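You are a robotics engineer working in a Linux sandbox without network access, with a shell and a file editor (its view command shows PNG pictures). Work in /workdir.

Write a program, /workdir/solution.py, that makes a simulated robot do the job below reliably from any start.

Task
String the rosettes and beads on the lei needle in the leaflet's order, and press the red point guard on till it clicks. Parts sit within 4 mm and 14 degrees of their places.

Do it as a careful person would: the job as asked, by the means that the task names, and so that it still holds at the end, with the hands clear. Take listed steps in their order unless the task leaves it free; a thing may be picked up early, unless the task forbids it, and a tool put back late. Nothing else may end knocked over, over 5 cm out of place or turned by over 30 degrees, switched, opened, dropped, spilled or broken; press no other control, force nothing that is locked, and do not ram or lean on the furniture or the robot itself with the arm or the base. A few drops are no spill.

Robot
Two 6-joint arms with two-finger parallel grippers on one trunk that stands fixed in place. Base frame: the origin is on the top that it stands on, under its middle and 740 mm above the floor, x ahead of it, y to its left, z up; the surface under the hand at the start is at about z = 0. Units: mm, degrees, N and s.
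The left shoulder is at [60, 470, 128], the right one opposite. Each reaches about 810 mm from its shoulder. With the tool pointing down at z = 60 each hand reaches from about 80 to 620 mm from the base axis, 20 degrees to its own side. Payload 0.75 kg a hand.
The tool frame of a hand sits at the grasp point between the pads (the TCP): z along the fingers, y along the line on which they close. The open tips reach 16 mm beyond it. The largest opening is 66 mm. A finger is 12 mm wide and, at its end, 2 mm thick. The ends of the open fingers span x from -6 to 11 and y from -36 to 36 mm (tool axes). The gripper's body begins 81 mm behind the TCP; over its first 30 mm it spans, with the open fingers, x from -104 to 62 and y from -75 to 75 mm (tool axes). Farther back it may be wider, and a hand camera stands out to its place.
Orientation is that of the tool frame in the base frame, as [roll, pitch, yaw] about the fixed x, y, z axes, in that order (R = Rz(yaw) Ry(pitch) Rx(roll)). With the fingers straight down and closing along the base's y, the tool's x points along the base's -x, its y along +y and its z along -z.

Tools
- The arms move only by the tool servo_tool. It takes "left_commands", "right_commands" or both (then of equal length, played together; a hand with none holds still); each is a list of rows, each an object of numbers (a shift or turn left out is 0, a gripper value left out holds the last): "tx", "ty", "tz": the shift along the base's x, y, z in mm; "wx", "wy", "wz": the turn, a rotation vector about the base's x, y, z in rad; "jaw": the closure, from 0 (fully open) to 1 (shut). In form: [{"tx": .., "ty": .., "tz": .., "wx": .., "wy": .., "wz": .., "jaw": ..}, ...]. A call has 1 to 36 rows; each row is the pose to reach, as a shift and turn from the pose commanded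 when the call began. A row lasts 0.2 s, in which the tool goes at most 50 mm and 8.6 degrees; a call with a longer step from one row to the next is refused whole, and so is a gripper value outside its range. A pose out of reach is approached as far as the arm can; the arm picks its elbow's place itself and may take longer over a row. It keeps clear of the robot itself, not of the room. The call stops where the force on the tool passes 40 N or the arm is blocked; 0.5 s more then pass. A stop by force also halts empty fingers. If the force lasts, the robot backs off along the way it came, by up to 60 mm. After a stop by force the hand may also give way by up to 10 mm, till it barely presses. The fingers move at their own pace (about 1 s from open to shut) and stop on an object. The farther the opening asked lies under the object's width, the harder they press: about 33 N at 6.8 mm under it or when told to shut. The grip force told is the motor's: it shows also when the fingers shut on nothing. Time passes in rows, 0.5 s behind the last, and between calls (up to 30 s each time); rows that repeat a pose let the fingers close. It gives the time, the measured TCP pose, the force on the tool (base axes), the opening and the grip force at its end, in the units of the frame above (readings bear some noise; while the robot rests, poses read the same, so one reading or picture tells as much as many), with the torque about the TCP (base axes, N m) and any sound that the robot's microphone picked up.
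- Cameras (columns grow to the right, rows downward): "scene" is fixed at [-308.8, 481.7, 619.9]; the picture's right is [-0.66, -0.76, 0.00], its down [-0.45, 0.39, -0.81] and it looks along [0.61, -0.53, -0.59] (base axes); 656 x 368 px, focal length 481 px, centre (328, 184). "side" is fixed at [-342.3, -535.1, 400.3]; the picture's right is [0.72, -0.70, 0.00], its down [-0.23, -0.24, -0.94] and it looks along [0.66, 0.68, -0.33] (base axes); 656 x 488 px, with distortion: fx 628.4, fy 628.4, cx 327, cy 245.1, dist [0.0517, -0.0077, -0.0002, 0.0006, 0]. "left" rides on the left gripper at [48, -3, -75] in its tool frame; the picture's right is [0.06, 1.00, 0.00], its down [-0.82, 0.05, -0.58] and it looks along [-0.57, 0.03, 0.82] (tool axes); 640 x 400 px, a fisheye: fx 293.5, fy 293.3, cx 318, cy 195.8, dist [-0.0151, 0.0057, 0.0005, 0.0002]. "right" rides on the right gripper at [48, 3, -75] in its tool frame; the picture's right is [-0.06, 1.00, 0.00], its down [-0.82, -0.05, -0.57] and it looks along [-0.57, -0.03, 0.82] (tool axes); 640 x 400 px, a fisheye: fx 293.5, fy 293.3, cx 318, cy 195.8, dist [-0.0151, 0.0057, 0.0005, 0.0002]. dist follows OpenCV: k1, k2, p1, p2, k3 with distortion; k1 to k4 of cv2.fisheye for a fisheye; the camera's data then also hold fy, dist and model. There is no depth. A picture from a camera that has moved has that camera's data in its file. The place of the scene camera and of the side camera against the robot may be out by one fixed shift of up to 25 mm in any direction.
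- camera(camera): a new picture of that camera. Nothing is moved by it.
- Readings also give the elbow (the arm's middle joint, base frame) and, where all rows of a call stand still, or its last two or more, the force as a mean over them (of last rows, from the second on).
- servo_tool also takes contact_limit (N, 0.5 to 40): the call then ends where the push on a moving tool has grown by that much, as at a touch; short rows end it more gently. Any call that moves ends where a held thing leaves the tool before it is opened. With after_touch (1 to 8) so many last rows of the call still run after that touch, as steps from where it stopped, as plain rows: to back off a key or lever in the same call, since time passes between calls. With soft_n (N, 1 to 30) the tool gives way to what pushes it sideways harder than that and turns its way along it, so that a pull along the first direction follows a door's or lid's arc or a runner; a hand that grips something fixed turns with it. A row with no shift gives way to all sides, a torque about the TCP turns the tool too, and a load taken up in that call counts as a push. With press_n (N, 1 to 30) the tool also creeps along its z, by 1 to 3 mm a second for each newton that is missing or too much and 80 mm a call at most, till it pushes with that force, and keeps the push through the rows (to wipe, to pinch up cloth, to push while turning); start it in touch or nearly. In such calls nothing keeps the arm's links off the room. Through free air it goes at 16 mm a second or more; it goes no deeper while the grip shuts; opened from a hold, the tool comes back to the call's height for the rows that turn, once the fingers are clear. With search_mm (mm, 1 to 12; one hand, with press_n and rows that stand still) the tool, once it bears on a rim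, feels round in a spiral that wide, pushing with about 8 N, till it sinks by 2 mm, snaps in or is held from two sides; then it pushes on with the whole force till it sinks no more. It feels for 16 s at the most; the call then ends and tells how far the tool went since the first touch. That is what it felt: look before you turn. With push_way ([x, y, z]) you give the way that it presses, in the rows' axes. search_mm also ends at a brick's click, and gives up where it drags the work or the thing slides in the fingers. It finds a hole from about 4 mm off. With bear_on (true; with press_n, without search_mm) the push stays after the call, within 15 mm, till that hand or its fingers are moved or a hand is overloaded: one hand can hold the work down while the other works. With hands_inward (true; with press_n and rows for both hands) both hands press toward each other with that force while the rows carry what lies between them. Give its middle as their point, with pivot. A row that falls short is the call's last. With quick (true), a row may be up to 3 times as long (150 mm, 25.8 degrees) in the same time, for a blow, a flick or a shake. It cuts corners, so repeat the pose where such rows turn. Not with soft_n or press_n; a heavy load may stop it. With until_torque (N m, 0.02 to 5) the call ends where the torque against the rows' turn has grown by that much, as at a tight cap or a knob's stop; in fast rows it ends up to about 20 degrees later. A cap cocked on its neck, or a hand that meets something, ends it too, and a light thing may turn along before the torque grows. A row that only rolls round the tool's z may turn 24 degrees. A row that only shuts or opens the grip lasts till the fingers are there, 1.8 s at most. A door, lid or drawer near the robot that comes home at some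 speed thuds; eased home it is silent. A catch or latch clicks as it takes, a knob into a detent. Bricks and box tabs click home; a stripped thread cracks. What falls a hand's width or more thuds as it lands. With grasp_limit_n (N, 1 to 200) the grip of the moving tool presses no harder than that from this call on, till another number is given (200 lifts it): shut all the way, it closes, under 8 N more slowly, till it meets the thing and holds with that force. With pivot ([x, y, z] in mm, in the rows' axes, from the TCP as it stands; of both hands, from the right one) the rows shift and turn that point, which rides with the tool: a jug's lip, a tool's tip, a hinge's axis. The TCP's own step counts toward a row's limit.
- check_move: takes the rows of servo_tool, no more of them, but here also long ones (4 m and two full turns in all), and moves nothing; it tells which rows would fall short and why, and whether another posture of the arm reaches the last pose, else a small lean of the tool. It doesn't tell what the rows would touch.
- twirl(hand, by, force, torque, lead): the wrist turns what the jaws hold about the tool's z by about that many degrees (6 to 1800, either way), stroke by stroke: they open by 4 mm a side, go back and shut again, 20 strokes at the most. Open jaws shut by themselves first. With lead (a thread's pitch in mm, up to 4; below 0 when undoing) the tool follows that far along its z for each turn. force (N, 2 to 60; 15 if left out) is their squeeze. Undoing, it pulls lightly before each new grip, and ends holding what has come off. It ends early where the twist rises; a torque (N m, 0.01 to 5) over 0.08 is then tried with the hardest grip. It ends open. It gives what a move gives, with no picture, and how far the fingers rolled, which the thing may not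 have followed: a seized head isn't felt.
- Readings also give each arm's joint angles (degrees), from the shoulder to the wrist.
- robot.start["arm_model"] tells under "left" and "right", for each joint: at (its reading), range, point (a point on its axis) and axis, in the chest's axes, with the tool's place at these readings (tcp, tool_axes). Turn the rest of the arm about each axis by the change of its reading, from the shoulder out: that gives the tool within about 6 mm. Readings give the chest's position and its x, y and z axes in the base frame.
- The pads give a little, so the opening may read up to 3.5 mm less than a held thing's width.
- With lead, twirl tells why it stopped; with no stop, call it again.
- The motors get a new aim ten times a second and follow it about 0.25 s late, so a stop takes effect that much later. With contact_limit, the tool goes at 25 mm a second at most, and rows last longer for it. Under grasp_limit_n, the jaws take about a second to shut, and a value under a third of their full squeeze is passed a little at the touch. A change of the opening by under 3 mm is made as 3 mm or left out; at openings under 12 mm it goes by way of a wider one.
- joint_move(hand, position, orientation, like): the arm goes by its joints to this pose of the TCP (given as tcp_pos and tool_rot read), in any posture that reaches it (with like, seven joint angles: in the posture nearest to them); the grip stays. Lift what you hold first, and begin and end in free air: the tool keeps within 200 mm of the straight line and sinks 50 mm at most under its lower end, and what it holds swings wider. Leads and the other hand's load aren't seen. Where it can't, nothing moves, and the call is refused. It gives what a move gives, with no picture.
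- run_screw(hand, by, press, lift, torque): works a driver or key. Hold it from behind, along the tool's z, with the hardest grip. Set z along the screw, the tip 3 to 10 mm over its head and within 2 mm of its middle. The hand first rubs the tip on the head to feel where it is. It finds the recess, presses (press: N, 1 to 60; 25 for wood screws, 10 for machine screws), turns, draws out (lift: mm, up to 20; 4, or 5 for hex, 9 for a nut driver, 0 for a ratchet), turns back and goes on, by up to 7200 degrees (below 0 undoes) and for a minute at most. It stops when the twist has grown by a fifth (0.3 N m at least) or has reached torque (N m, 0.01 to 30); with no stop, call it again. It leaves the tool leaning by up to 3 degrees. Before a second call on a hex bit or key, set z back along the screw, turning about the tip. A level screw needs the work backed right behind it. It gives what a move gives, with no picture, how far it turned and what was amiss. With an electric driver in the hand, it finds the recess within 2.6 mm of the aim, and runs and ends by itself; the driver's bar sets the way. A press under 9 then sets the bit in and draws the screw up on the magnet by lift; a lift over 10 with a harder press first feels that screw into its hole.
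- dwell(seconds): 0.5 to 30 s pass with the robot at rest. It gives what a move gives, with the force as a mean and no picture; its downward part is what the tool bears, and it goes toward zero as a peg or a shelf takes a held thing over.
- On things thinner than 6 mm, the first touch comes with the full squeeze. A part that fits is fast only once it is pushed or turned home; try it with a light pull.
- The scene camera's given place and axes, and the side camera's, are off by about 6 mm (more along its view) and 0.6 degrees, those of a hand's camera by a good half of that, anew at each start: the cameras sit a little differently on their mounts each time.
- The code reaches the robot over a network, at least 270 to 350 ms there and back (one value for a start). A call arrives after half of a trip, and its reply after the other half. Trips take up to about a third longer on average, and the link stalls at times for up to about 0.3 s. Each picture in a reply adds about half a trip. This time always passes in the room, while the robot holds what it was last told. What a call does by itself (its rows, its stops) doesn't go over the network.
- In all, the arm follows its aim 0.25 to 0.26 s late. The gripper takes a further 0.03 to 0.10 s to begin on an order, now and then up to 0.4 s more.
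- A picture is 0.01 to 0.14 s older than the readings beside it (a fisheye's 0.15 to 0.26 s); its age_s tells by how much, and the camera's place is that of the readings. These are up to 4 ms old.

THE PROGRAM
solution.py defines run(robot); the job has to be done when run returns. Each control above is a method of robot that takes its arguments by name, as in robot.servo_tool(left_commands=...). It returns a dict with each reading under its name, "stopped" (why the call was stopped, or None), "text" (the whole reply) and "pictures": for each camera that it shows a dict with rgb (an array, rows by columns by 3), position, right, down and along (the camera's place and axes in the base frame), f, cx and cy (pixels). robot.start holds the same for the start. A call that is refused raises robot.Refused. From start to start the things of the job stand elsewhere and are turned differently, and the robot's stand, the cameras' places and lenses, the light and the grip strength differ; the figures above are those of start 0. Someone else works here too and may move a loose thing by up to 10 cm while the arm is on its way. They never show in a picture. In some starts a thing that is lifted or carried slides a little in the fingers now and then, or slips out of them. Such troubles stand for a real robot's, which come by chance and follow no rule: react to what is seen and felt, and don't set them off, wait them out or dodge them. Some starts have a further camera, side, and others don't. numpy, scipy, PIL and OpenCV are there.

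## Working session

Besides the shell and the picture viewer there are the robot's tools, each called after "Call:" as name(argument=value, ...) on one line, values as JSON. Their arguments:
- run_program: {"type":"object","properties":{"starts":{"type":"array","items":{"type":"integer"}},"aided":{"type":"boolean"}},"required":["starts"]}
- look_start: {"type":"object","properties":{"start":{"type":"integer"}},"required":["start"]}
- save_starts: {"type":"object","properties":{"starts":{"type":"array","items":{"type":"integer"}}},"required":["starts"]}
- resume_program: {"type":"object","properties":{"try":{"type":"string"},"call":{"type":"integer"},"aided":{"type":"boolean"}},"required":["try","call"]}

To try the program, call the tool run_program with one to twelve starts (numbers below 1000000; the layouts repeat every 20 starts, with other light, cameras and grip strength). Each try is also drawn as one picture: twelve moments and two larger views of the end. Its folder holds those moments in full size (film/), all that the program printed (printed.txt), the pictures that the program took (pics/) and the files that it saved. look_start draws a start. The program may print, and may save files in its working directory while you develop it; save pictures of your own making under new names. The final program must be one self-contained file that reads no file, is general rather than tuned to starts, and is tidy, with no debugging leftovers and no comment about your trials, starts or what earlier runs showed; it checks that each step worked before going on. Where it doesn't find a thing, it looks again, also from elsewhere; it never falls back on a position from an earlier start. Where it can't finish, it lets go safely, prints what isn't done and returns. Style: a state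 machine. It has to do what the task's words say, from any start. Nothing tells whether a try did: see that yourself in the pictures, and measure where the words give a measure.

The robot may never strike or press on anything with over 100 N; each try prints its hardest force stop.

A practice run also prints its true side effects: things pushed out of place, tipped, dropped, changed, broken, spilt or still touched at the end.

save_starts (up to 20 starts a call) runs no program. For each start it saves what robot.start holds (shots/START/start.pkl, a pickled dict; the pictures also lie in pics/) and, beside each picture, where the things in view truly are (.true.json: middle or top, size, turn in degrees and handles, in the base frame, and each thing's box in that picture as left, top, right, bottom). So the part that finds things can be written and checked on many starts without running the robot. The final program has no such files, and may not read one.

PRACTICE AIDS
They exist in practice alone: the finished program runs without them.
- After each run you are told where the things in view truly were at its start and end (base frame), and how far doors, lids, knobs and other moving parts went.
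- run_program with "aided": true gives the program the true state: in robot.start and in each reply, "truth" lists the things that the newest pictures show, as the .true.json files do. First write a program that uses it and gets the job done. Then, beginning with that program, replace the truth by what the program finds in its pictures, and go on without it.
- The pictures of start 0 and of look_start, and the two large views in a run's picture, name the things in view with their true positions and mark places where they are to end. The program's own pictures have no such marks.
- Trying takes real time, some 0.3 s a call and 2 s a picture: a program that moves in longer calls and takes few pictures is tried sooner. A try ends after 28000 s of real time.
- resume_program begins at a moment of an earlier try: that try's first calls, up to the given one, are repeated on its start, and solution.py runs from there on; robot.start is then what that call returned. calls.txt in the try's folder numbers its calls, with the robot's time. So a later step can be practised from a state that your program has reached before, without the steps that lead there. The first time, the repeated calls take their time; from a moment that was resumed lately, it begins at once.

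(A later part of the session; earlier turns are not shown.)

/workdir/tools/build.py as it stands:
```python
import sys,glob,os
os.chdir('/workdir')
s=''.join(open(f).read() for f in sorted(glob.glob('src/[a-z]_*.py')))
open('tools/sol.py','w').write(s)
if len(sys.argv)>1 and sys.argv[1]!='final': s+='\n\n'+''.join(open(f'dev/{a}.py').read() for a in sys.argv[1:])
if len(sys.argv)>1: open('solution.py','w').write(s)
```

```bash
cd /workdir && cat src/a_geom.py src/b_view.py
```

```text
from dataclasses import dataclass, replace

import cv2
import numpy as np
from scipy import ndimage, optimize
from scipy.spatial.transform import Rotation

UP = np.array([0.0, 0.0, 1.0])
HANDS = ("left", "right")
WIDEST = 66.0
BOARD_TOP = 9.0
LEAFLET_WIDTH, LEAFLET_TOP = 420.0, 270.0


@dataclass(frozen=True)
class Kind:
    """A sort of thing: a body of revolution and its colour (hue in degrees, least strength)."""
    name: str
    form: str
    radius: float
    half: float
    hue: float = None
    strength: float = 0.0


BLACK = Kind("black bead", "bead", 13.5, 11.0)
PURPLE = Kind("purple bead", "bead", 9.0, 7.0, 279, 0.2)
GREEN = Kind("green bead", "bead", 9.0, 7.0, 155, 0.2)
BLUE = Kind("blue rosette", "rosette", 24.0, 4.0, 236, 0.26)
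PINK = Kind("pink rosette", "rosette", 24.0, 4.0, 316, 0.15)
WHITE = Kind("white rosette", "rosette", 24.0, 4.0)
GUARD = Kind("point guard", "guard", 7.0, 10.5, 354, 0.35)
STAND = Kind("needle stand", "disc", 55.0, 9.0, 176, 0.12)
KINDS = (BLACK, PURPLE, GREEN, BLUE, PINK, WHITE, GUARD, STAND)
LEAFLET_ORDER = (BLACK, BLUE, PURPLE, PINK, GREEN, WHITE, BLACK, PINK, PURPLE, WHITE, GREEN, BLUE, GUARD)


# ----------------------------------------------------------------------------- geometry

def norm(v):
    return np.linalg.norm(v, axis=-1)


def unit(v):
    v = np.asarray(v, float)
    return v / np.maximum(norm(v), 1e-12)[..., None]


def turn(vector):
    """Rotation matrices of rotation vectors."""
    v = np.asarray(vector, float)
    angle = np.maximum(norm(v), 1e-12)[..., None, None]
    k = np.cross(np.eye(3), v[..., None, :]) / angle
    return np.eye(3) + np.sin(angle) * k + (1 - np.cos(angle)) * k @ k


def turn_vector(matrix):
    return Rotation.from_matrix(matrix).as_rotvec()


def squared_up(matrix):
    u, _, v = np.linalg.svd(np.asarray(matrix, float))
    return u @ v


def apply(matrix, vector):
    return np.einsum("...ij,...j->...i", matrix, vector)


def angle_between(a, b):
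    return np.degrees(np.arccos(np.clip(np.sum(unit(a) * unit(b), -1), -1, 1)))


def turn_about(axis, a, b):
    """The angle about the axis that brings direction a round to direction b."""
    a, b = np.cross(axis, a), np.cross(axis, b)
    return np.arctan2(np.cross(a, b) @ axis, a @ b)


def swing(a, b):
    """The shortest rotation that takes direction a to direction b."""
    return turn(unit(np.cross(a, b)) * np.radians(angle_between(a, b)))


def across(axis):
    """Two unit vectors at right angles to the axis and to each other."""
    a = unit(np.cross(axis, [1.0, 0, 0] if abs(unit(axis)[0]) < 0.8 else [0, 1.0, 0]))
    return a, np.cross(unit(axis), a)


def wrapped(degrees):
    return (degrees + 180) % 360 - 180


def flat(heading):
    return np.array([np.cos(np.radians(heading)), np.sin(np.radians(heading)), 0.0])


def bearing(vector):
    return np.degrees(np.arctan2(vector[1], vector[0]))


def attitude(heading, lean):
    """Tool axes with level jaws: the camera side faces the heading, and the fingers lean towards it."""
    lean = np.radians(lean)
    z = flat(heading) * np.sin(lean) - UP * np.cos(lean)
    x = flat(heading) * np.cos(lean) + UP * np.sin(lean)
    return np.column_stack([x, np.cross(z, x), z])


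class Chain:
    """Kinematics of one arm, built from the robot's own arm model."""

    def __init__(self, start, hand):
        model = start["arm_model"][hand]
        live = [i for i, (low, high) in enumerate(model["range"]) if high > low]
        chest, axes = np.array(start["chest position"]), squared_up(start["chest axes"])
        self.live = live
        self.limits = np.radians(model["range"])[live]
        self.zero = np.radians(model["at"])[live]
        self.points = np.array(model["point"])[live] @ axes + chest
        self.axes = unit(np.array(model["axis"])[live] @ axes)
        self.tcp = np.array(model["tcp"]) @ axes + chest
        self.tool = squared_up(np.array(model["tool_axes"]) @ axes).T
        self.shoulder = self.points[1]
        self.hand_length = norm(self.tcp - self.points[4])
        self.span = norm(self.points[2] - self.points[1]) + norm(self.points[4] - self.points[2])

    def links(self, q):
        """TCP, tool axes, and each joint's point and axis, for one or many sets of joint angles."""
        q = np.asarray(q, float)
        rot = np.broadcast_to(np.eye(3), q.shape[:-1] + (3, 3))
        shift = np.zeros(q.shape[:-1] + (3,))
        points, axes = [], []
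        for i in range(6):
            axes.append(rot @ self.axes[i])
            points.append(rot @ self.points[i] + shift)
            step = turn(axes[-1] * (q[..., i, None] - self.zero[i]))
            rot, shift = step @ rot, apply(step, shift - points[-1]) + points[-1]
        return rot @ self.tcp + shift, rot @ self.tool, np.stack(points, -2), np.stack(axes, -2)

    def pose(self, q):
        return self.links(q)[:2]

    def follow(self, p, rot, q):
        """The joint angles next to q that give this pose, or None."""
        q = np.array(q, float)
        for _ in range(30):
            here, now, points, axes = self.links(q)
            miss = np.r_[p - here, 100 * turn_vector(rot @ now.T)]
            if norm(miss) < 0.005:
                return q
            jac = np.hstack([np.cross(axes, here - points), 100 * axes]).T
            step = np.linalg.solve(jac.T @ jac + np.eye(6), jac.T @ miss)
            q += step * min(1.0, 0.35 / np.abs(step).max())
        return None

    def allows(self, q):
        """Whether the joints keep off their limits, off full stretch and off the wrist's dead point."""
        if q is None:
            return False
        inside = np.all((q > self.limits[:, 0] + np.radians(5)) & (q < self.limits[:, 1] - np.radians(5)))
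        stretch = norm(self.links(q)[2][4] - self.shoulder) / self.span
        return bool(inside and 0.3 < stretch < 0.975 and abs(q[3]) < np.radians(115) and q[4] > np.radians(16))

    def solve(self, p, rot):
        """Joint angles for a pose with the elbow up and the wrist unflipped, or None if out of reach."""
        wrist = p - rot[:, 2] * self.hand_length - self.shoulder
        if not 0.3 < norm(wrist) / self.span < 0.975:
            return None
        q = np.radians([0.0, 0.0, 90.0, 0.0, 70.0, 0.0])
        swung = bearing(wrist) - bearing(self.points[4] - self.shoulder)
        q[0] = self.zero[0] + np.radians(wrapped(swung)) * np.sign(self.axes[0, 2])
        seed = self.pose(q)[1]
        q = self.follow(wrist + self.shoulder + seed[:, 2] * self.hand_length, seed, q)
        if q is None:
            return None
        q[3:] = 0, np.pi / 2, 0
        for joint, column in ((3, 2), (4, 2), (5, 0)):
            _, now, _, axes = self.links(q)
            q[joint] += turn_about(axes[joint], now[:, column], rot[:, column])
        q = self.follow(p, rot, np.radians(wrapped(np.degrees(q))))
        return q if self.allows(q) else None


# ----------------------------------------------------------------------------- pictures

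class View:
    """A hand camera's picture, with the joint readings and the opening at which it was taken."""

    def __init__(self, arm, picture):
        self.arm, self.q, self.width = arm, arm.q.copy(), arm.width
        self.rgb = np.asarray(picture["rgb"], np.uint8)
        self.focal = np.array([picture["f"], picture["fy"]])
        self.middle = np.array([picture["cx"], picture["cy"]])
        self.dist = np.r_[picture["dist"][3::-1], 1.0]
        self.errors = self.camera = None

    def eye(self):
        """The camera's place and axes in the base frame, by the arm's present calibration."""
        if self.errors is not self.arm.errors:
            self.errors, self.camera = self.arm.errors, self.arm.eye(self.q)
        return self.camera

    def pixels(self, local):
        """Where points given in the camera's axes show in the picture."""
        side = np.maximum(norm(local[..., :2]), 1e-9)
        angle = np.arctan2(side, local[..., 2])
        return self.middle + self.focal * local[..., :2] * (angle * np.polyval(self.dist, angle ** 2) / side)[..., None]

    def project(self, points):
        place, axes = self.eye()
        return self.pixels((np.asarray(points, float) - place) @ axes)

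    def rays(self, pixels):
        """Directions in the base frame along which the camera sees these pixels."""
        plane = (np.asarray(pixels, float) - self.middle) / self.focal
        spread = angle = np.maximum(norm(plane), 1e-9)
        for _ in range(5):
            angle = spread / np.polyval(self.dist, angle ** 2)
        local = np.concatenate([plane * (np.sin(angle) / spread)[..., None], np.cos(angle)[..., None]], -1)
        return local @ self.eye()[1].T

    def on_level(self, pixels, height):
        """The points at this height that the pixels show."""
        place, rays = self.eye()[0], self.rays(pixels)
        return place + rays * ((height - place[2]) / np.minimum(rays[..., 2], -1e-3))[..., None]

    def colours(self, pixels):
        """The white-balanced colours at these pixels."""
        at = np.asarray(pixels, np.float32)
        found = cv2.remap(self.rgb.astype(np.float32), at.reshape(len(at), -1, 2), None, cv2.INTER_LINEAR)
        return found.reshape(at.shape[:-1] + (3,)) / self.arm.white

    def level(self):
        """The usual brightness of the lit surroundings."""
        bright = self.rgb[::4, ::4].max(-1)
        return float(np.median(bright[bright > 0.55 * np.percentile(bright, 85)]))

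    def hidden(self):
        """Where the fingers, other large dark things or the lens's rim hide the table."""
        dark = (cv2.blur(self.rgb, (3, 3)).max(-1) < 0.47 * self.level()).astype(np.uint8)
        _, labels, stats, _ = cv2.connectedComponentsWithStats(dark)
        edge = np.unique(np.r_[labels[-1], labels[:, 0], labels[:, -1]])
        mask = np.isin(labels, edge[(edge > 0) & (stats[edge, cv2.CC_STAT_AREA] > 1500)]).astype(np.uint8)
        mask[[0, -1]] = mask[:, [0, -1]] = 1
        return cv2.dilate(mask, np.ones((3, 3)))


def neutral(pictures):
    """The colour cast that the pictures have in common."""
    rgb = np.concatenate([np.asarray(p, float)[::4, ::4].reshape(-1, 3) for p in pictures])
    logs = np.log(rgb[(rgb.min(1) > 80) & (rgb.max(1) < 245)])
    return np.exp(np.median(logs - logs.mean(1, keepdims=True), 0)).astype(np.float32)


def tint(rgb):
    """Colour without brightness, as a complex number: its angle is the hue, its size the strength."""
    r, g, b = np.moveaxis(np.log(rgb + 12), -1, 0)
    return (2 * r - g - b) / 3 + 1j * (g - b) / np.sqrt(3)


def coloured(shade, kind):
    """Which tints are those of this kind of thing."""
    turned = shade * np.exp(-1j * np.radians(kind.hue))
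    return (turned.real > kind.strength) & (np.abs(turned.imag) < 0.36 * turned.real)


@dataclass
class Sighting:
    """A thing seen in one picture."""
    kind: Kind
    view: View
    pixel: np.ndarray

    def place(self):
        return self.view.on_level(self.pixel, usual_height(self.kind))


def usual_height(kind):
    return 21.0 if kind.form == "rosette" else BOARD_TOP + min(kind.half, kind.radius) - 2 * (kind is not STAND)


def disc(radius):
    return cv2.getStructuringElement(cv2.MORPH_ELLIPSE, (2 * radius + 1,) * 2)


def sightings(view, kinds=KINDS, height=18.0, step=1.25):
    """All that looks like one of the kinds, sought in a map of the table drawn from the picture."""
    eye = view.eye()[0]
    reach = np.arange(-1.45, 1.45, step / (eye[2] - height)) * (eye[2] - height)
    xs, ys = (reach[(low < eye[i] + reach) & (eye[i] + reach < high)] + eye[i]
              for i, (low, high) in enumerate(((-150, 700), (-680, 680))))
    grid = np.stack([*np.meshgrid(xs, ys, indexing="ij"), np.full((len(xs), len(ys)), height)], -1)
    pixels = view.project(grid).astype(np.float32)
    hidden = cv2.remap(view.hidden(), pixels, None, cv2.INTER_NEAREST, borderValue=1) > 0
    hidden[[0, -1]] = hidden[:, [0, -1]] = True
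    rgb = cv2.GaussianBlur(view.colours(pixels), (0, 0), 0.7)
    shade, bright = tint(rgb), np.clip(rgb.max(-1), 1, 255)
    ground = cv2.medianBlur(bright.astype(np.uint8), 2 * int(38 / step) + 1) + 1.0
    found = []
    for kind in kinds:
        if kind is BLACK:
            mask = (bright < 0.58 * ground) & (np.abs(shade) < 0.2)
        elif kind is WHITE:
            mask = (np.abs(np.log(bright / ground)) > 0.17) & (np.abs(shade) < 0.12)
        else:
            mask = coloured(shade, kind)
        mask = cv2.morphologyEx((mask & ~hidden).astype(np.uint8), cv2.MORPH_CLOSE, disc(3 if kind.form == "rosette" else 1))
        mask = cv2.morphologyEx(ndimage.binary_fill_holes(mask).astype(np.uint8), cv2.MORPH_OPEN, disc(int(kind.radius / 3 / step) + 1))
        for contour in cv2.findContours(mask, cv2.RETR_EXTERNAL, cv2.CHAIN_APPROX_NONE)[0]:
            hull = cv2.convexHull(contour)
            moments = cv2.moments(hull)
            if moments["m00"] < 20:
                continue
            column, row = moments["m10"] / moments["m00"], moments["m01"] / moments["m00"]
            place = np.array([xs[0] + row * step, ys[0] + column * step, height])
            slant = 1 / unit(eye - place)[2]
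            stretch = slant if kind.form in ("bead", "guard") else 1 + 0.3 * (slant - 1)
            size = (np.sqrt(moments["m00"] / np.pi / stretch) + 0.5) * step / (8.2 if kind is GUARD else kind.radius)
            low, high = np.linalg.eigvalsh([[moments["mu20"], moments["mu11"]], [moments["mu11"], moments["mu02"]]])
            inside = cv2.fillConvexPoly(np.zeros_like(mask), hull, 1)
            rim = cv2.dilate(inside, disc(3)) > cv2.dilate(inside, disc(1))
            plausible = (0.72 < size < 1.25 and cv2.contourArea(contour) > 0.85 * moments["m00"]
                         and np.sqrt(high / low) < stretch * (1.8 if kind is GUARD else 1.3)
                         and hidden[rim].mean() < 0.04 and np.mean(np.abs(shade[rim]) < 0.19) > 0.6)
            if kind is WHITE:
                plausible = plausible and bright[inside > 0].mean() > 0.75 * ground[inside > 0].mean()
            if plausible:
                found.append(Sighting(kind, view, view.project(place)))
    return found
```

```bash
cd /workdir && cat src/f_parts.py src/g_plan.py
```

```text
# ----------------------------------------------------------------------------- measuring from close by

NEEDLE_TIP, COLLAR_TOP, DISC_TOP = 197.0, 35.0, 27.0
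HOLE_RIM = (2.0, 3.1)  # radii just inside and just outside a hole's edge
GLOSS = 0.95  # a bead's rim mirrors its surroundings, so it looks this much narrower than it is
PROFILES = {"rosette": [(21.7, -4), (23.6, -1.5), (23.6, 1.5), (21.7, 4)],
            "guard": [(7.0, -10.5), (7.0, 2.5), (6.4, 5.4), (4.9, 8.1), (2.7, 9.9), (0.5, 10.5)],
            "disc": [(55.0, -9), (55.0, 5), (51.0, 9)]}


@dataclass(eq=False)
class Thing:
    """A part, or the stand, with its middle and the direction of its hole (None until seen from close by)."""
    kind: Kind
    place: np.ndarray
    axis: np.ndarray = None
    scale: float = 1.0
    pinch: tuple = (0.0, 0.0, 0.0)  # the way along which it is squashed; its square is the share of the width lost

    def shaped(self, offsets):
        return self.scale * (offsets - (offsets @ self.pinch)[..., None] * self.pinch)

    def stands(self):
        return self.axis is None or abs(self.axis[2]) > 0.9

    def post(self):
        size = max(self.kind.radius, self.kind.half)
        return (*self.place[:2], size, self.place[2] + (self.kind.half if self.kind.form == "rosette" else size))


def lattice(reach, count):
    """Level shifts in a square grid."""
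    steps = np.linspace(-reach, reach, count)
    return np.array([(x, y, 0.0) for x in steps for y in steps])


def circle(count):
    angles = np.linspace(0, 2 * np.pi, count, endpoint=False)
    return np.column_stack([np.cos(angles), np.sin(angles)])


def silhouette(view, thing):
    """The corners of a thing's outline in the picture, and the outward normals of the sides that follow them."""
    kind, axis = thing.kind, thing.axis
    if kind.form == "bead":
        angles = np.linspace(-1, 1, 13) * np.arcsin(kind.half / kind.radius)
        rings = kind.radius * np.column_stack([GLOSS * np.cos(angles), np.sin(angles)])
    else:
        rings = np.array(PROFILES[kind.form])
    points = rings[:, 1, None, None] * axis + rings[:, 0, None, None] * (circle(48) @ np.array(across(axis)))
    pixels = view.project(thing.place + thing.shaped(points.reshape(-1, 3)))
    corners = pixels[cv2.convexHull(pixels.astype(np.float32), returnPoints=False)[:, 0]]
    return corners, unit(np.roll(corners, -1, 0) - corners)[:, ::-1] * [1, -1]


def edges(view, thing, reach):
    """Pixels on the thing's true outline, sought within reach (a share of its size) of the expected one."""
    kind = thing.kind
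    corners, normals = silhouette(view, thing)
    sides = np.roll(corners, -1, 0) - corners
    way = np.r_[0, np.cumsum(norm(sides))]
    marks = np.linspace(0, way[-1], 60, endpoint=False)
    side = np.searchsorted(way, marks, "right") - 1
    starts, normals = corners[side] + unit(sides[side]) * (marks - way[side])[:, None], normals[side]
    reach = max(reach * way[-1] / (2 * np.pi), 2.5)
    steps = np.arange(-reach - 3, reach + 3.1, 0.5)
    lines = starts[:, None] + steps[:, None] * normals[:, None]
    rgb = sum(view.colours(lines + k * normals[:, None, ::-1] * [1, -1]) for k in (-1, 0, 1)) / 3
    change = norm(rgb[:, 8:-4] - rgb[:, 4:-8])
    if kind.hue is None:
        body = np.median(view.colours(0.8 * starts + 0.2 * view.project(thing.place)), 0)
        likeness = np.exp(-(np.log((rgb.mean(-1) + 12) / (body.mean() + 12)) / 0.45) ** 2 - (np.abs(tint(rgb) - tint(body)) / 0.15) ** 2)
    else:
        turned = tint(rgb) * np.exp(-1j * np.radians(kind.hue))
        likeness = np.clip((turned.real - 1.5 * np.abs(turned.imag)) / kind.strength - 0.3, 0, 1)
        if kind is STAND:
            change = 200 * (turned.real[:, 4:-8] - turned.real[:, 8:-4])
    score = change * (likeness[:, :-12] - likeness[:, 12:])
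    rows, best = np.arange(len(starts)), score.argmax(1)
    weights = np.maximum(change - 0.6 * change[rows, best, None], 0) * (np.abs(np.arange(score.shape[1]) - best[:, None]) <= 3)
    found = starts + normals * ((weights @ steps[6:-6]) / np.maximum(weights.sum(1), 1e-9))[:, None]
    beyond = (found + 3 * normals).astype(np.float32)[:, None]
    covered = cv2.remap(view.hidden(), beyond, None, cv2.INTER_NEAREST, borderValue=1)[:, 0] > 0
    return found[~covered & (score[rows, best] > 5) & (change[rows, best] > 0)]


def mouth(view, thing, axis, spread):
    """The pixel of the hole's mouth, sought within spread (degrees) of the axis, or None if none stands out."""
    grid = lattice(1, 61)[:, :2]
    offsets, towards = grid[norm(grid) <= 1] @ np.array(across(axis)), view.eye()[0] - thing.place
    axis = axis * np.sign(axis @ towards)
    if thing.kind.form == "bead":
        normals = apply(turn(offsets * np.radians(spread)), axis)
        normals = normals[angle_between(normals, towards) < 68]
        spots = thing.place + thing.kind.half * normals
    else:
        spots, normals = thing.place + thing.kind.half * axis + 5 * offsets, np.tile(axis, (len(offsets), 1))
    if not len(spots) or thing.kind.form not in ("bead", "rosette"):
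        return None
    first = unit(np.cross(normals, across(axis)[0]))
    spokes = thing.shaped(circle(16) @ np.stack([first, np.cross(normals, first)], 1))
    inner, outer = (np.log(view.colours(view.project(spots[:, None] + radius * spokes)) + 12) for radius in HOLE_RIM)
    contrast = norm(outer - inner) * np.where((outer - inner).sum(-1) > 0, 1.0, 0.6)
    score = np.sort(contrast, 1)[:, 1:9].mean(1)
    weights = np.maximum(score - 0.7 * score.max(), 0) * (norm(spots - spots[score.argmax()]) < 1.5)
    return view.project(weights @ spots / weights.sum()) if score.max() > 0.2 else None


def shape_misses(thing, evidence):
    """By how much the thing's outline and mouth miss what the views show, with large misses softened."""
    misses = []
    for view, pixels, opening in evidence:
        corners, normals = silhouette(view, thing)
        misses.append((pixels @ normals.T - np.sum(corners * normals, 1)).max(1))
        if opening is not None:
            facing = np.sign(thing.axis @ (view.eye()[0] - thing.place))
            misses.append(np.tile(view.project(thing.place + facing * (thing.kind.half - 1.0) * thing.axis) - opening, 8))
    misses = np.concatenate(misses) / 0.6
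    return np.sign(misses) * np.sqrt(np.log1p(misses ** 2))


def fit_shape(thing, evidence, depth_slack, tilt_slack):
    """The thing shifted, tilted, scaled and squashed a little so as to suit the evidence best."""
    sideways, depth = np.array(across(thing.axis)), unit(thing.place - evidence[-1][0].eye()[0])

    def varied(x):
        return Thing(thing.kind, thing.place + x[:3], turn(np.radians(x[3:5]) @ sideways) @ thing.axis,
                     thing.scale + x[5] / 100, thing.pinch + np.any(thing.pinch) * x[6:] @ sideways / 100)

    def misses(x):
        return np.r_[shape_misses(varied(x), evidence), x[:3] @ depth / depth_slack, x[3:5] / tilt_slack,
                     (varied(x).scale - 1) / 0.02, x[6:] / 10]

    return varied(optimize.least_squares(misses, np.zeros(8), x_scale=[1, 1, 1, 6, 6, 3, 6, 6], ftol=2e-3, max_nfev=15).x)


def centred(thing, evidence):
    """The thing shifted so that its outline lies evenly among the edge pixels."""
    for _ in range(3):
        slopes, gaps = [0.3 * np.eye(3)], [np.zeros(3)]
        for view, pixels, _ in evidence:
            corners, normals = silhouette(view, thing)
            beyond = pixels @ normals.T - np.sum(corners * normals, 1)
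            slopes.append(normals[beyond.argmax(1)] @ (view.project(thing.place + np.eye(3)) - view.project(thing.place)).T)
            gaps.append(beyond.max(1))
        thing = replace(thing, place=thing.place + np.linalg.lstsq(np.vstack(slopes), np.concatenate(gaps), rcond=None)[0])
    return thing


def likely_poses(thing, evidence):
    """The few ways of lying that suit the evidence best, for a part whose axis is not known yet."""
    if thing.kind is GUARD:
        poses = [centred(replace(thing, axis=axis), evidence) for axis in [UP, -UP] + [flat(heading) for heading in range(0, 360, 15)]]
    else:
        poses = [thing] + [replace(thing, axis=attitude(heading, lean)[:, 0]) for heading in range(0, 360, 15) for lean in (0, 20, 40, 55)]
    best, second = sorted(poses, key=lambda pose: norm(shape_misses(pose, evidence)))[:2]
    reverse = replace(best, axis=best.axis * [-1, -1, 1])
    return [best, second, centred(reverse, evidence) if thing.kind is GUARD else reverse]


def refined(thing, evidence, depth_slack, tilt_slack):
    """The thing fitted to the evidence and then to its edges sought anew, with these; None if too few show."""
    thing = fit_shape(thing, evidence, depth_slack, tilt_slack)
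    evidence = [(view, edges(view, thing, 0.0), opening) for view, _, opening in evidence]
    if min(len(pixels) for _, pixels, _ in evidence) < 12:
        return None
    return fit_shape(thing, evidence, depth_slack, tilt_slack), evidence


def misfit(thing, entry):
    return np.mean(shape_misses(thing, [entry]) ** 2)


def agrees(thing, evidence):
    return max(misfit(thing, entry) for entry in evidence) < 1.25 and abs(thing.scale - 1) < 0.08


def measure(views, thing, depth_slack=6.0, tilt_slack=10.0):
    """The thing as the close views show it, or None if they do not agree on it."""
    known, form = thing.axis is not None, thing.kind.form
    thing = replace(thing, axis=thing.axis if known else UP)
    evidence = [(view, edges(view, thing, 0.7 if form == "guard" and not known else 0.3), None) for view in views]
    if min(len(pixels) for _, pixels, _ in evidence) < 12:
        return None
    thing = fit_shape(thing, evidence, depth_slack, 0.1)
    evidence = [(view, pixels, mouth(view, thing, *((thing.axis, 30) if known or form != "bead" else (unit(view.eye()[0] - thing.place), 68))))
                for view, pixels, _ in evidence]
    starts = likely_poses(thing, evidence) if not known and form in ("bead", "guard") else [thing]
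    fits = [fit for start in starts if (fit := refined(start, evidence, depth_slack, tilt_slack))]
    if not fits:
        return None
    thing, evidence = min(fits, key=lambda fit: sum(misfit(centred(fit[0], [entry]), entry) for entry in fit[1]))
    return thing if agrees(thing, evidence) else None


def seek(view, thing, shifts, depth_slack=1.0, tilt_slack=0.1):
    """The thing as one view shows it: where it is expected, or else near one of these shifts from there."""
    found = measure([view], thing, depth_slack, tilt_slack)
    if found is None:
        moved = [replace(thing, place=thing.place + shift) for shift in shifts]
        for guess in sorted(moved, key=lambda t: -len(edges(view, t, 0.15)))[:3]:
            found = found or measure([view], guess, 2 * depth_slack, tilt_slack)
    return found


def needle_line(view, stand):
    """A level line through the bare needle's point, as its normal and offset, or None if the needle does not show."""
    foot = view.on_level(view.project(stand.place + (COLLAR_TOP - DISC_TOP + STAND.half) * UP), NEEDLE_TIP)
    point = np.r_[stand.place[:2], NEEDLE_TIP]
    normal, shifts = unit(np.cross(UP, point - foot)), np.arange(-7, 7.01, 0.1)
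    strip = foot + np.linspace(0.6, 0.95, 12)[:, None] * (point + shifts[:, None, None] * normal - foot)
    profile = np.log(view.colours(view.project(strip)) + 12).mean(1)
    contrast = norm(profile - ndimage.median_filter(profile, (75, 1), mode="nearest"))
    weights = np.maximum(contrast - 0.4 * contrast.max(), 0) * (np.abs(shifts - shifts[contrast.argmax()]) < 2.5)
    return (normal[:2], normal @ point + weights @ shifts / weights.sum()) if contrast.max() > 0.12 else None


# ----------------------------------------------------------------------------- planning

STANDING_LEAN, LYING_LEAN = 30.0, 58.0  # the hand's lean at the needle, for parts that were taken standing or lying
PICK_LEANS = (-36.0, 40.0)
HEADINGS = np.arange(-180.0, 180.0, 15.0)
HOVER = 48.0


@dataclass
class Grasp:
    """A way to take a part: the hand, its attitude, and the lean at which it will hold the part upright, if it will."""
    arm: Arm
    thing: Thing
    heading: float
    lean: float
    upright: float

    def rot(self):
        return attitude(self.heading, self.lean)

    def endwise(self):
        """How far the jaws close along the part's hole, from 0 to 1."""
        return 0.0 if self.thing.stands() else abs(self.thing.axis @ self.rot()[:, 1])

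    def opening(self):
        kind = self.thing.kind
        return min(2 * max(kind.radius, kind.half * self.endwise()) + 15, WIDEST)

    def point(self):
        """Where between the fingers the part's middle has to lie for their ends to stay just above its support."""
        kind, lean = self.thing.kind, np.radians(self.lean)
        height = kind.half if self.thing.stands() else kind.radius
        if kind.form == "rosette" and self.thing.place[2] > 17:
            height += 4
        inset = np.clip(3.3 + 0.7 * (height - 7) + max(30 - abs(self.lean), 0) / 11, 2, 6)
        depth = np.clip((height - 2.4 - inset * abs(np.sin(lean))) / np.cos(lean), 1, 7)
        return np.array([np.sign(lean) * (inset - 6), 0.0, FINGER_END - depth])

    def tcp(self):
        return self.thing.place - self.rot() @ self.point()


@dataclass
class Station:
    """How an arm comes to the needle, and where it finds the stand and (for each lean) the needle's point."""
    heading: float
    lookout: np.ndarray  # from the needle's point to where the camera sees the stand past a held part
    stand: Thing
    tips: dict


def merit(room, p, rot, opening, rise=HOVER):
    """How roomy and easy a pose and the way down to it are; None if they will not do."""
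    chain = room.arm.chain
    q = chain.solve(p, rot)
    if q is None:
        return None
    path = room.rise(q, p[2] + rise)
    gaps = room.gaps(path, opening)
    fingers, body = gaps[:, FINGERS].min(), gaps[:, BODY].min()
    if chain.pose(path[-1])[0][2] < p[2] + rise - 1 or fingers < -2 or body < 4:
        return None
    joints = np.degrees(path[-1])
    stretch = norm(chain.links(q)[2][4] - chain.shoulder) / chain.span
    strain = (max(abs(joints[3]) - 40, 0) + max(45 - joints[4], 0) + max(joints[4] - 105, 0) + max(abs(joints[5]) - 130, 0)) / 5
    return 2 * min(fingers, 10) + min(body, 30) - strain - 60 * max(stretch - 0.7, 0) - max(np.degrees(q[2]) - 140, 0)


def ways_to_string(thing):
    """Headings and leans (at the part, at the needle) that bring the part upright with level jaws."""
    if thing.stands():
        return [(heading, STANDING_LEAN, STANDING_LEAN) for heading in HEADINGS]
    ways = []
    for axis in [thing.axis] + [-thing.axis] * (thing.kind.form == "bead"):
        tilt = angle_between(axis, UP)
        for upright in (STANDING_LEAN, LYING_LEAN):
            for heading, lean in ((bearing(axis), upright - tilt), (bearing(-axis), upright + tilt)):
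                allowed = np.clip(lean, *PICK_LEANS)
                if abs(allowed - lean) < 7:
                    ways.append((heading, allowed, upright))
    return ways


def ways_to_shift(thing):
    """Headings and leans at which the part can be taken so as to lay it down elsewhere."""
    headings = HEADINGS[::2]
    if thing.kind is GUARD and not thing.stands():
        headings = wrapped(bearing(thing.axis) + np.arange(0, 360, 90))
    return [(heading, lean, None) for heading in headings for lean in (30.0, 15.0, 0.0, -15.0, -30.0)]
```

```bash
cd /workdir && cat src/e_survey.py dev/rec.py dev/res.py tools/data.py tools/jobs.py tools/log.sh
```

```text
# ----------------------------------------------------------------------------- calibration and survey

BOARD_EDGES = ((-95, 165), (-330, 330))  # the board and its pins, measured from the needle
ROSETTE_PINS = [(x, y) for x in (-30, 60) for y in (125, 205, 285)]
BEAD_PINS = [(x, y) for x in (-35, 35) for y in (-120, -185, -250)] + [(105, -185)]
FINGER_END = 17.0
ERROR_SPREAD = np.r_[1.0, 1.2, 1.2, 1.5, 1.5, 2.5, [1.0] * 5, [4.0] * 3, [0.8] * 3]


def finger_corners(width):
    """The inner corners of the finger ends on the camera's side, in the tool frame."""
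    return np.array([(6.0, side * (width / 2 + 0.4), FINGER_END) for side in (-1, 1)])


def seen_corners(view):
    """Where those corners show in a picture: the index and pixel of each one that stands out clearly."""
    place, axes = view.arm.camera_in_tool()
    for index, guess in enumerate(view.pixels((finger_corners(view.width) - place) @ axes)):
        inward, zoom, reach = 1 - 2 * index, 4, 26
        patch = cv2.getRectSubPix(view.rgb, (2 * reach + 1,) * 2, tuple(guess), patchType=cv2.CV_32F).mean(-1)
        patch = cv2.resize(cv2.GaussianBlur(patch, (0, 0), 0.6), None, fx=zoom, fy=zoom, interpolation=cv2.INTER_CUBIC)
        limit, corner = 0.5 * view.level(), None
        for _ in range(2):
            labels = ndimage.label(patch < limit)[0]
            rows, columns = np.nonzero(labels == max(np.bincount(labels[-1], minlength=2)[1:].argmax() + 1, 1))
            if not len(rows):
                break
            best = np.argmax(0.6 * inward * columns - 0.8 * rows)
            corner = np.array([columns[best], rows[best]])
            near = patch[max(corner[1] - 6 * zoom, 0):corner[1] + 6 * zoom, max(corner[0] - 6 * zoom, 0):corner[0] + 6 * zoom]
            limit = (np.percentile(near, 3) + np.percentile(near, 60)) / 2
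        if corner is not None and np.all((corner > 4 * zoom) & (corner < len(patch) - 4 * zoom)):
            yield index, guess + (corner + 0.5) / zoom - 0.5 - reach


def grouped(found, gate):
    """Sightings gathered by the thing that they show, the most often seen first."""
    groups, left = [], list(found)
    places = {id(s): s.place() for s in found}
    while left:
        def company(seed):
            nearest = {}
            for s in sorted(left, key=lambda s: -norm(places[id(s)] - places[id(seed)])):
                if s.kind is seed.kind and norm(places[id(s)] - places[id(seed)]) < gate:
                    nearest[id(s.view)] = s
            return list(nearest.values())

        groups.append(max(map(company, left), key=len))
        left = [s for s in left if not any(s is t for t in groups[-1])]
    return groups


def adjust(arms, groups, corners):
    """Fit the arms' errors and the things' places to the sightings and the finger corners."""
    views = list({id(s.view): s.view for group in groups for s in group}.values())
    heights = np.array([usual_height(group[0].kind) for group in groups])
    slack = np.array([1.5 if group[0].kind.form in ("rosette", "disc") else 6.0 for group in groups])
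    seen = [[(i, s.pixel) for i, group in enumerate(groups) for s in group if s.view is view] for view in views]
    seen = [(view, [i for i, _ in pairs], np.array([pixel for _, pixel in pairs])) for view, pairs in zip(views, seen)]
    size = len(ERROR_SPREAD)

    def softened(misses):
        return (misses / (1 + (norm(misses)[:, None] / 2.5) ** 2) ** 0.25).ravel()

    def misses(x):
        places, out = x[2 * size:].reshape(-1, 3), []
        for arm, errors in zip(arms, (x[:size], x[size:2 * size])):
            own = [entry for entry in seen if entry[0].arm is arm]
            eyes = arm.eye(np.array([view.q for view, _, _ in own]).reshape(-1, 6), errors)
            out += [softened((view.pixels((places[which] - eye) @ axes) - pixels) / 0.8)
                    for (view, which, pixels), eye, axes in zip(own, *eyes)]
            place, axes = arm.camera_in_tool(errors)
            tips = [(view, finger_corners(view.width)[index], pixel) for view, index, pixel in corners if view.arm is arm]
            if tips:
                lens, points, pixels = tips[0][0], np.array([t[1] for t in tips]), np.array([t[2] for t in tips])
                out.append(softened((lens.pixels((points - place) @ axes) - pixels) / 0.8))
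            out.append(errors / ERROR_SPREAD)
        return np.concatenate(out + [(places[:, 2] - heights) / slack])

    guess = [arm.errors for arm in arms] + [np.median([s.place() for s in group], 0) for group in groups]
    x = optimize.least_squares(misses, np.concatenate(guess), ftol=1e-4, max_nfev=25).x
    for arm, errors in zip(arms, (x[:size], x[size:2 * size])):
        arm.errors = errors


def located(group):
    """The place where the sightings of one thing meet."""
    guess = np.median([s.place() for s in group], 0)
    return optimize.least_squares(lambda p: np.r_[np.ravel([s.view.project(p) - s.pixel for s in group]), (p[2] - guess[2]) / 6],
                                  guess, loss="soft_l1").x


def crossing(starts, rays, other_starts, other_rays):
    """Where pairs of rays come closest, and by how much they miss each other there."""
    normal = np.cross(rays, other_rays)
    along = np.sum(np.cross(other_starts - starts, other_rays) * normal, -1) / np.maximum(norm(normal) ** 2, 1e-9)
    return starts + rays * along[:, None], np.abs(np.sum((other_starts - starts) * unit(normal), -1))


def find_easel(views):
    """The planes that bound the leaflet on its easel (outward normal, offset), from its print seen in stereo."""
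    sift, prints = cv2.SIFT_create(contrastThreshold=0.03), []
    ys, zs = np.meshgrid(np.arange(480, -480, -1.0), np.arange(330, -60, -1.0))
    for view in views:
        pixels = view.project(np.stack([430 + 0.5 * zs, ys, zs], -1)).astype(np.float32)
        free = cv2.remap(1 - view.hidden(), pixels, None, cv2.INTER_NEAREST)
        face = cv2.remap(cv2.cvtColor(view.rgb, cv2.COLOR_RGB2GRAY), pixels, None, cv2.INTER_CUBIC)
        marks, looks = sift.detectAndCompute(face, cv2.erode(free, disc(4)))
        if len(marks) > 10:
            columns, rows = np.array([mark.pt for mark in marks]).astype(int).T
            prints.append((view.eye()[0], view.rays(pixels[rows, columns]), looks))
    points = [np.zeros((0, 3))]
    for i, (eye, rays, looks) in enumerate(prints):
        for other_eye, other_rays, other_looks in prints[:i]:
            pairs = [(a.queryIdx, a.trainIdx) for a, b in cv2.BFMatcher().knnMatch(looks, other_looks, 2) if a.distance < 0.8 * b.distance]
            if pairs and norm(eye - other_eye) > 60:
                first, second = np.transpose(pairs)
                spots, miss = crossing(eye, rays[first], other_eye, other_rays[second])
                points.append(spots[(miss < 4) & (spots[:, 0] > 250) & (spots[:, 2] > 15) & (spots[:, 2] < 320)])
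    points, best = np.vstack(points), np.zeros((0, 3))
    for trio in np.random.default_rng(0).integers(0, max(len(points), 1), (400 * (len(points) > 2), 3)):
        normal = unit(np.cross(*(points[trio[1:]] - points[trio[0]])))
        on_plane = points[np.abs((points - points[trio[0]]) @ normal) < 4]
        if 0.25 < abs(normal[2]) < 0.65 and len(on_plane) > len(best):
            best = on_plane
    if len(best) < 25:
        return None
    middle = best.mean(0)
    front = np.linalg.svd(best - middle, full_matrices=False)[2][2]
    front *= np.sign(front[2])
    side = unit(np.cross(UP, front))
    ends = np.percentile(best @ side, [1, 99])
    unseen = max(LEAFLET_WIDTH - np.ptp(ends), 0) + 5
    return np.array([(*front, front @ middle + 4), (*side, ends[1] + unseen), (*-side, unseen - ends[0]), (*UP, LEAFLET_TOP)])


def lay_board(stand, rosettes):
    """The board as a solid, and its pins as posts; its turn about the stand follows from the rosettes on their pins."""
    def fit(angle):
        pins = stand + np.array(ROSETTE_PINS) @ turn(UP * np.radians(angle))[:2, :2].T
        return sum(min(norm(pins - place).min(), 20) for place in rosettes) + abs(angle) / 100

    axes = turn(UP * np.radians(min(np.arange(-180, 180, 0.5), key=fit)))
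    sides = [(*way * axes[:, i], way * (axes[:2, i] @ stand + edge)) for i in (0, 1) for way, edge in zip((-1, 1), BOARD_EDGES[i])]
    pins = [(*stand + axes[:2, :2] @ pin, 2.0, top) for pins, top in ((ROSETTE_PINS, 23.0), (BEAD_PINS, 15.0)) for pin in pins]
    return np.array(sides + [(*UP, BOARD_TOP)]), pins
import pickle, os, sys, time, traceback, builtins
np.set_printoptions(suppress=True, linewidth=220, precision=2)
_OUT = []; NOTE = ['']; CALLS = [0]; JOB = [None]; TRUTH = [None]
def pr(*a, f='out.txt'):
    with open(f, 'a') as fh: builtins.print(*a, file=fh)
def print(*a):
    pr('>>>', *a)
    if 'Not done' in a[0] or 'has clicked' in a[0]: builtins.print(*a)
NV = [0]
def _look(self):
    CALLS[0] += 1
    rep = self.robot.camera(camera=self.hand); pic = rep['pictures'][self.hand]
    v = View(self, pic); v.truth = TRUTH[0] = rep.get('truth'); v.index = NV[0]; NV[0] += 1
    f = sys._getframe(1); tag = f.f_code.co_name + '<' + f.f_back.f_code.co_name
    r = dict(hand=self.hand, q=self.q.copy(), width=self.width, truth=v.truth, errors=self.errors.copy(), white=self.white, tag=tag, note=NOTE[0], call=CALLS[0])
    r['pic'] = dict(pic); r['pic']['rgb'] = cv2.imencode('.png', np.asarray(pic['rgb']))[1]
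    with open('views.pkl', 'ab') as fh: pickle.dump(r, fh)
    return v
Arm.look = _look
_note = Arm.note
def note(self, reply):
    _note(self, reply)
    if reply is self.robot.start: return
    CALLS[0] += 1; self.squeeze = reply[self.hand + '_gripper_force']
    if 'out of reach' in reply['text']: pr('    OOR', [l for l in reply['text'].split('\n') if 'out of reach' in l], np.degrees(self.q).round())
    if reply.get('heard') or reply.get('stopped'): pr('    call', CALLS[0], 'heard', reply.get('heard'), 'stopped', reply.get('stopped'), 'w', self.width, 'F', self.force, 'at', self.pose()[0])
    if TRACE: TRACE[-1].append(np.r_[self.pose()[0] + self.pose()[1] @ TRACE[0][0] - TRACE[0][1], self.force[2], self.chain.pose(self.q)[0]])
Arm.note = note
TRACE = []
_lower = Arm.lower
def lower(self, point, goal, gate, tolerance, push=None):
    p, R = self.pose(); TRACE[:] = [(point, goal), [np.r_[p + R @ point - goal, self.force[2], 0, 0, 0]]]; c0 = CALLS[0]; out = None; lag0 = self.lag()
    try:
        out = _lower(self, point, goal, gate, tolerance, push); return out
    finally:
        T = np.array(TRACE[1]); TRACE.clear(); g = gate - goal[2]; ent = T[(T[:, 2] < g + 0.3) & (T[:, 2] > g - 6)]
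        pr('    lower calls %d-%d short %s start %s lag %.0f>%.0f entry %.2f after %.2f end %s Fz %.1f rot %.1f' % (c0, CALLS[0], out if out is None else round(out, 1), T[0, :3].round(0), lag0, self.lag(), norm(ent[:, :2]).max() if len(ent) else -1,
           norm(T[T[:, 2] < g, :2]).max() if (T[:, 2] < g).any() else -1, T[-1, :3].round(1), T[-1, 3], np.degrees(norm(turn_vector(self.aim[1] @ self.chain.pose(self.q)[1].T)))))
        pr(NOTE[0], c0, self.hand, 'gate', g, '\n', T[:, :4].T.round(1), f='trace.txt')
Arm.lower = lower
_agrees = agrees
def agrees(t, ev):
    measure.info = max(misfit(t, e) for e in ev), [len(e[1]) for e in ev], [e[2] is not None for e in ev], [e[1] for e in ev], [e[2] for e in ev]
    return _agrees(t, ev)
_measure = measure
def measure(views, thing, *a):
    measure.info = None; m = _measure(views, thing, *a); i = measure.info
    with open('meas.pkl', 'ab') as fh: pickle.dump(([v.index for v in views], thing.kind.name, thing.place, thing.axis, a + (thing.pinch,), sys._getframe(1).f_code.co_name + '<' + sys._getframe(2).f_code.co_name, m and (m.place, m.axis, m.scale), i and i[:3]), fh)
    s = '    %s v%s %s: ' % (sys._getframe(2 if sys._getframe(1).f_code.co_name == 'seek' else 1).f_code.co_name, [v.index for v in views], thing.kind.name)
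    if m is None: s += 'NONE %s' % (i and ('%.2f' % i[0], i[1]),)
    else:
        s += 'd%s tilt %.0f fit %.2f n%s m%s s%.2f' % ((m.place - thing.place).round(1), angle_between(m.axis, UP), i[0], i[1], [int(x) for x in i[2]], m.scale)
        T = [t for t in views[-1].truth or [] if thing.kind.name in t['name']]
        if T:
            t = min(T, key=lambda t: norm(np.array(t['centre']) - m.place)); c = np.array(t['centre'], float)
            s += ' | err %s true %s tilt %s' % ((m.place - c)[:2 if thing.kind is STAND else 3].round(1), c, t['tilt'])
    if not (thing.kind is STAND and m and 'set_up' in s): pr(s)
    return m
def _state(name):
    f = getattr(Job, name)
    def g(self):
        JOB[0] = self; NOTE[0] = (name, self.strung); c = CALLS[0]; gr = self.grasp
        if name in ('choose', 'survey', 'search', 'recover', 'press'):
            with open('job.pkl', 'ab') as fh: pickle.dump((c, name, snapshot(self)), fh)
        if name not in ('take', 'carry', 'release'): pr('[%d] %s %d' % (c, name, self.strung), '%s %s h%.0f l%.0f u%s %s' % (gr.thing.kind.name, gr.arm.hand, gr.heading, gr.lean, gr.upright, gr.thing.place.round()) if name == 'inspect' else '')
        try: return f(self)
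        except Trouble: raise
        except Exception: pr(traceback.format_exc()); raise
        finally:
            if name == 'survey': pr('    things', [(t.kind.name[:9], *map(int, t.place)) for t in self.loose], self.stand and self.stand.place)
            if name == 'sight_needle': pr('    stations', [s and (s.heading, s.stand.place, s.tips) for s in self.stations.values()])
            if name == 'take': pr('    width %.1f squeeze %.1f held' % (gr.arm.width, gr.arm.squeeze), self.held and self.held.place, 'wanted', gr.point())
    g.__name__ = name; setattr(Job, name, g)
for _n in 'survey sight_needle choose search inspect take lay_down carry thread release press finish recover give_up'.split(): _state(_n)
def snapshot(j):
    T = lambda t: t and (t.kind.name, t.place, t.axis)
    return dict(arms=[(a.errors, a.white, a.aim, a.mount, a.clicks, a.q, a.width, a.shut) for a in j.arms], arm=j.arm and j.arm.hand, easel=j.easel, board=j.board, pins=j.pins, stand=T(j.stand), loose=[T(t) for t in j.loose], strung=j.strung,
                stations={a.hand: s and (s.heading, s.lookout, T(s.stand), dict(s.tips)) for a, s in j.stations.items()})
def restore(j, d):
    K = {k.name: k for k in KINDS}; T = lambda t: t and Thing(K[t[0]], t[1], t[2]); A = {a.hand: a for a in j.arms}
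    for a, x in zip(j.arms, d['arms']): a.errors, a.white, a.aim, a.mount, a.clicks, a.q, a.width, a.shut = x
    j.arm = A.get(d['arm']); j.easel, j.board, j.pins, j.stand, j.loose, j.strung = d['easel'], d['board'], d['pins'], T(d['stand']), [T(t) for t in d['loose']], d['strung']
    j.stations = {A[h]: s and Station(s[0], s[1], T(s[2]), s[3]) for h, s in d['stations'].items()}
def dump_start(robot): pickle.dump({k: v for k, v in robot.start.items()}, open('start.pkl', 'wb'))
def run(robot):
    dump_start(robot); t = time.time(); Job(robot).run(); pr('real time %.0f cpu %.0f' % (time.time() - t, time.process_time()))
def run(robot):
    d, call = open('/workdir/dev/resume.txt').read().split()[:2]; call = int(call); d = '/workdir/' + d
    st = pickle.load(open(d + '/start.pkl', 'rb')); pickle.dump(st, open('start.pkl', 'wb')); now = robot.start
    class R0: start = st
    job = Job(R0); snap = None
    with open(d + '/job.pkl', 'rb') as fh:
        while True:
            try: c, name, s = pickle.load(fh)
            except EOFError: break
            if c == call and snap is None: snap = name, s
    restore(job, snap[1]); CALLS[0] = call
    for a in job.arms:
        a.robot = robot; a.squeeze = 0
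        if a.hand + '_tcp_pos' in now: _note(a, now)
    job.survey_, job.survey = job.survey, getattr(job, snap[0]); t = time.time()
    job.run(); pr('real time %.0f cpu %.0f' % (time.time() - t, time.process_time()))
import sys,pickle,glob,os,json
sys.path.insert(0,'/workdir/tools'); sys.path.insert(0,'/workdir')
import sol; from sol import *
from mont import mont
np.set_printoptions(suppress=True,linewidth=200,precision=2)
class Fake:
    class Refused(Exception): pass
    def __init__(s,start): s.start=start
def rundir(run): return sorted(glob.glob(f'/workdir/runs/{run}*'))[0] if not os.path.isdir(f'/workdir/runs/{run}') else f'/workdir/runs/{run}'
def load(run,limit=10**9,calibrated=False):
    d=rundir(run); robot=Fake(pickle.load(open(d+'/start.pkl','rb'))); arms={h:Arm(robot,h) for h in HANDS}; views=[]
    with open(d+'/views.pkl','rb') as f:
        while len(views)<limit:
            try: r=pickle.load(f)
            except EOFError: break
            a=arms[r['hand']]; a.q=r['q']; a.width=r['width']; r['pic']['rgb']=cv2.imdecode(r['pic']['rgb'],1)
            if calibrated: a.errors=r['errors']
            v=View(a,r['pic']); v.truth=r['truth']; v.tag=r['tag']; v.note=r['note']; v.index=len(views); views.append(v)
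    return robot,arms,views
def bgr(v): return np.ascontiguousarray(v.rgb[...,::-1])
def label(im,t): cv2.putText(im,str(t),(5,15),0,.5,(0,0,255),1); return im
def layout(n):
    T={}
    for f in glob.glob(f'/workdir/shots/{n%20}/pics/*.true.json'):
        for t in json.load(open(f))['things']: T[(t['name'],tuple(t['centre']))]=t
    return list(T.values())
import sys; sys.path.insert(0,'/workdir/tools')
from data import *
src=open('/workdir/dev/rec.py').read(); exec(src[src.index('def restore'):src.index('def dump_start')])
def snaps(run):
    S=[]
    with open(rundir(run)+'/job.pkl','rb') as f:
        while True:
            try: S.append(pickle.load(f))
            except EOFError: break
    return S
def job_at(run,call=None,pick=None):
    job=Job(Fake(pickle.load(open(rundir(run)+'/start.pkl','rb'))))
    s=next(s for s in snaps(run) if (call is None or s[0]>=call) and (pick is None or pick(s)))
    restore(job,s[2]); return job
def why(room,p,rot,opening,rise=HOVER):
    chain=room.arm.chain; q=chain.solve(p,rot)
    if q is None: return 'no ik'
    path=room.rise(q,p[2]+rise); gaps=room.gaps(path,opening); tips,rots=chain.pose(path)
    return 'q%s rise %.0f fingers %.1f(%d) body %.1f(%d) merit %s'%(np.degrees(q).round(),tips[-1,2]-p[2],gaps[:,FINGERS].min(),gaps[:,FINGERS].min(0).argmin(),gaps[:,BODY].min(),gaps[:,BODY].min(0).argmin(),merit(room,p,rot,opening))
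#!/bin/bash
# log.sh run from-pattern n
sed -n "/$2/,\$p" runs/$1/out.txt | grep -v "^\[[0-9]*\] \(choose\|recover\)\|watch_stand\|stations\|things" | sed 's/point guard/guard/; s/ bead//; s/ rosette//; s/  */ /g; s/; the commanded pose is now the measured one//; s/lower calls/lower/; s/\[ /[/g; s/ \]/]/g; s/\.\([] ]\)/\1/g' | cut -c1-170 | head -${3:-60}
```

```bash
cd /workdir && python3 tools/build.py && grep -n "no clear way" runs/025_start35/out.txt | head -3; n=$(grep -n "no clear way" runs/025_start35/out.txt | head -1 | cut -d: -f1); sed -n "$((n-14)),$((n+8))p" runs/025_start35/out.txt | cut -c1-200; grep stations runs/025_start35/out.txt | cut -c1-400
```

```text
154:>>> Setback: the right hand has no clear way to [309.  50. 258.].
158:>>> Setback: the right hand has no clear way to [309.  50. 258.].
162:>>> Setback: the right hand has no clear way to [309.  50. 258.].
    check_hold v[96] pink rosette: d[ 1.5 -0.6 -0. ] tilt 2 fit 0.18 n[29] m[1] s1.00 | err [3.8 3.4 2.2] true [310.  52. 239.] tilt 0
    lower calls 488-505 short 0.2 start [ 2.  2. 52.] lag -4>3 entry 1.24 after 1.24 end [ 0.3 -0.4  0.2] Fz 1.4 rot 0.4
    check_hold v[97] pink rosette: d[0.  0.1 0. ] tilt 2 fit 0.27 n[29] m[1] s1.00 | err [4.2 3.4 2.2] true [308.  50. 187.] tilt 1
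    watch_stand v[98] needle stand: d[-0.1  0.3 -0.1] tilt 0 fit 0.04 n[35] m[0] s1.00 | err [4.5 2.4] true [309.  51. 103.] tilt 0
    on_needle v[98] pink rosette: d[1.4 0.5 1.1] tilt 2 fit 0.68 n[60] m[1] s1.00 | err [4.3 3.2 1.1] true [309.  51. 135.] tilt 0
>>> The pink rosette is on the needle.
[512] choose 8 
[512] inspect 8 purple bead right h0 l30 u30.0 [ 212. -132.    9.]
    inspect v[99, 100] purple bead: d[-1.6  0.1 -1.4] tilt 2 fit 0.50 n[59, 60] m[1, 1] s1.01 | err [5.8 1.8 0.7] true [ 205. -134.    7.] tilt 0
    take v[101] purple bead: d[-0.4  0.  -0. ] tilt 3 fit 0.38 n[60] m[1] s1.00 | err [5.5 1.8 0.7] true [ 205. -134.    7.] tilt 0
    lower calls 521-531 short 0.6 start [-2. -3. 35.] lag 2>5 entry 0.51 after 0.52 end [ 0.1 -0.2  0.6] Fz 1.2 rot 2.0
    width 16.7 squeeze 22.9 held [-2.65 -0.   13.67] wanted [-2.7   0.   13.59]
    watch_stand v[102] needle stand: d[-0.5  0.3  0.1] tilt 0 fit 0.08 n[47] m[0] s0.99 | err [3.1 2.9] true [309.  51. 103.] tilt 0
[536] thread 8 
>>> Setback: the right hand has no clear way to [309.  50. 258.].
[536] recover 8 
    watch_stand v[103] needle stand: d[-0.2  0.2  0.1] tilt 0 fit 0.11 n[47] m[0] s1.00 | err [3.5 2.8] true [309.  51. 103.] tilt 0
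[539] thread 8 
>>> Setback: the right hand has no clear way to [309.  50. 258.].
[539] recover 8 
    watch_stand v[104] needle stand: d[-0.3  0.6  0.2] tilt 0 fit 0.08 n[47] m[0] s1.00 | err [3.4 3.2] true [309.  51. 103.] tilt 0
[542] thread 8 
>>> Setback: the right hand has no clear way to [309.  50. 258.].
    stations [(np.float64(30.0), array([313.69,  53.81,  21.7 ]), {30.0: array([313.09,  51.65, 197.  ]), 58.0: array([314.11,  52.14, 197.  ])}), (np.float64(-15.0), array([314.99,  53.2 ,  21.95]), {30.0: array([313.3 ,  53.86, 197.  ]), 58.0: array([314.86,  53.11, 197.  ])})]
```

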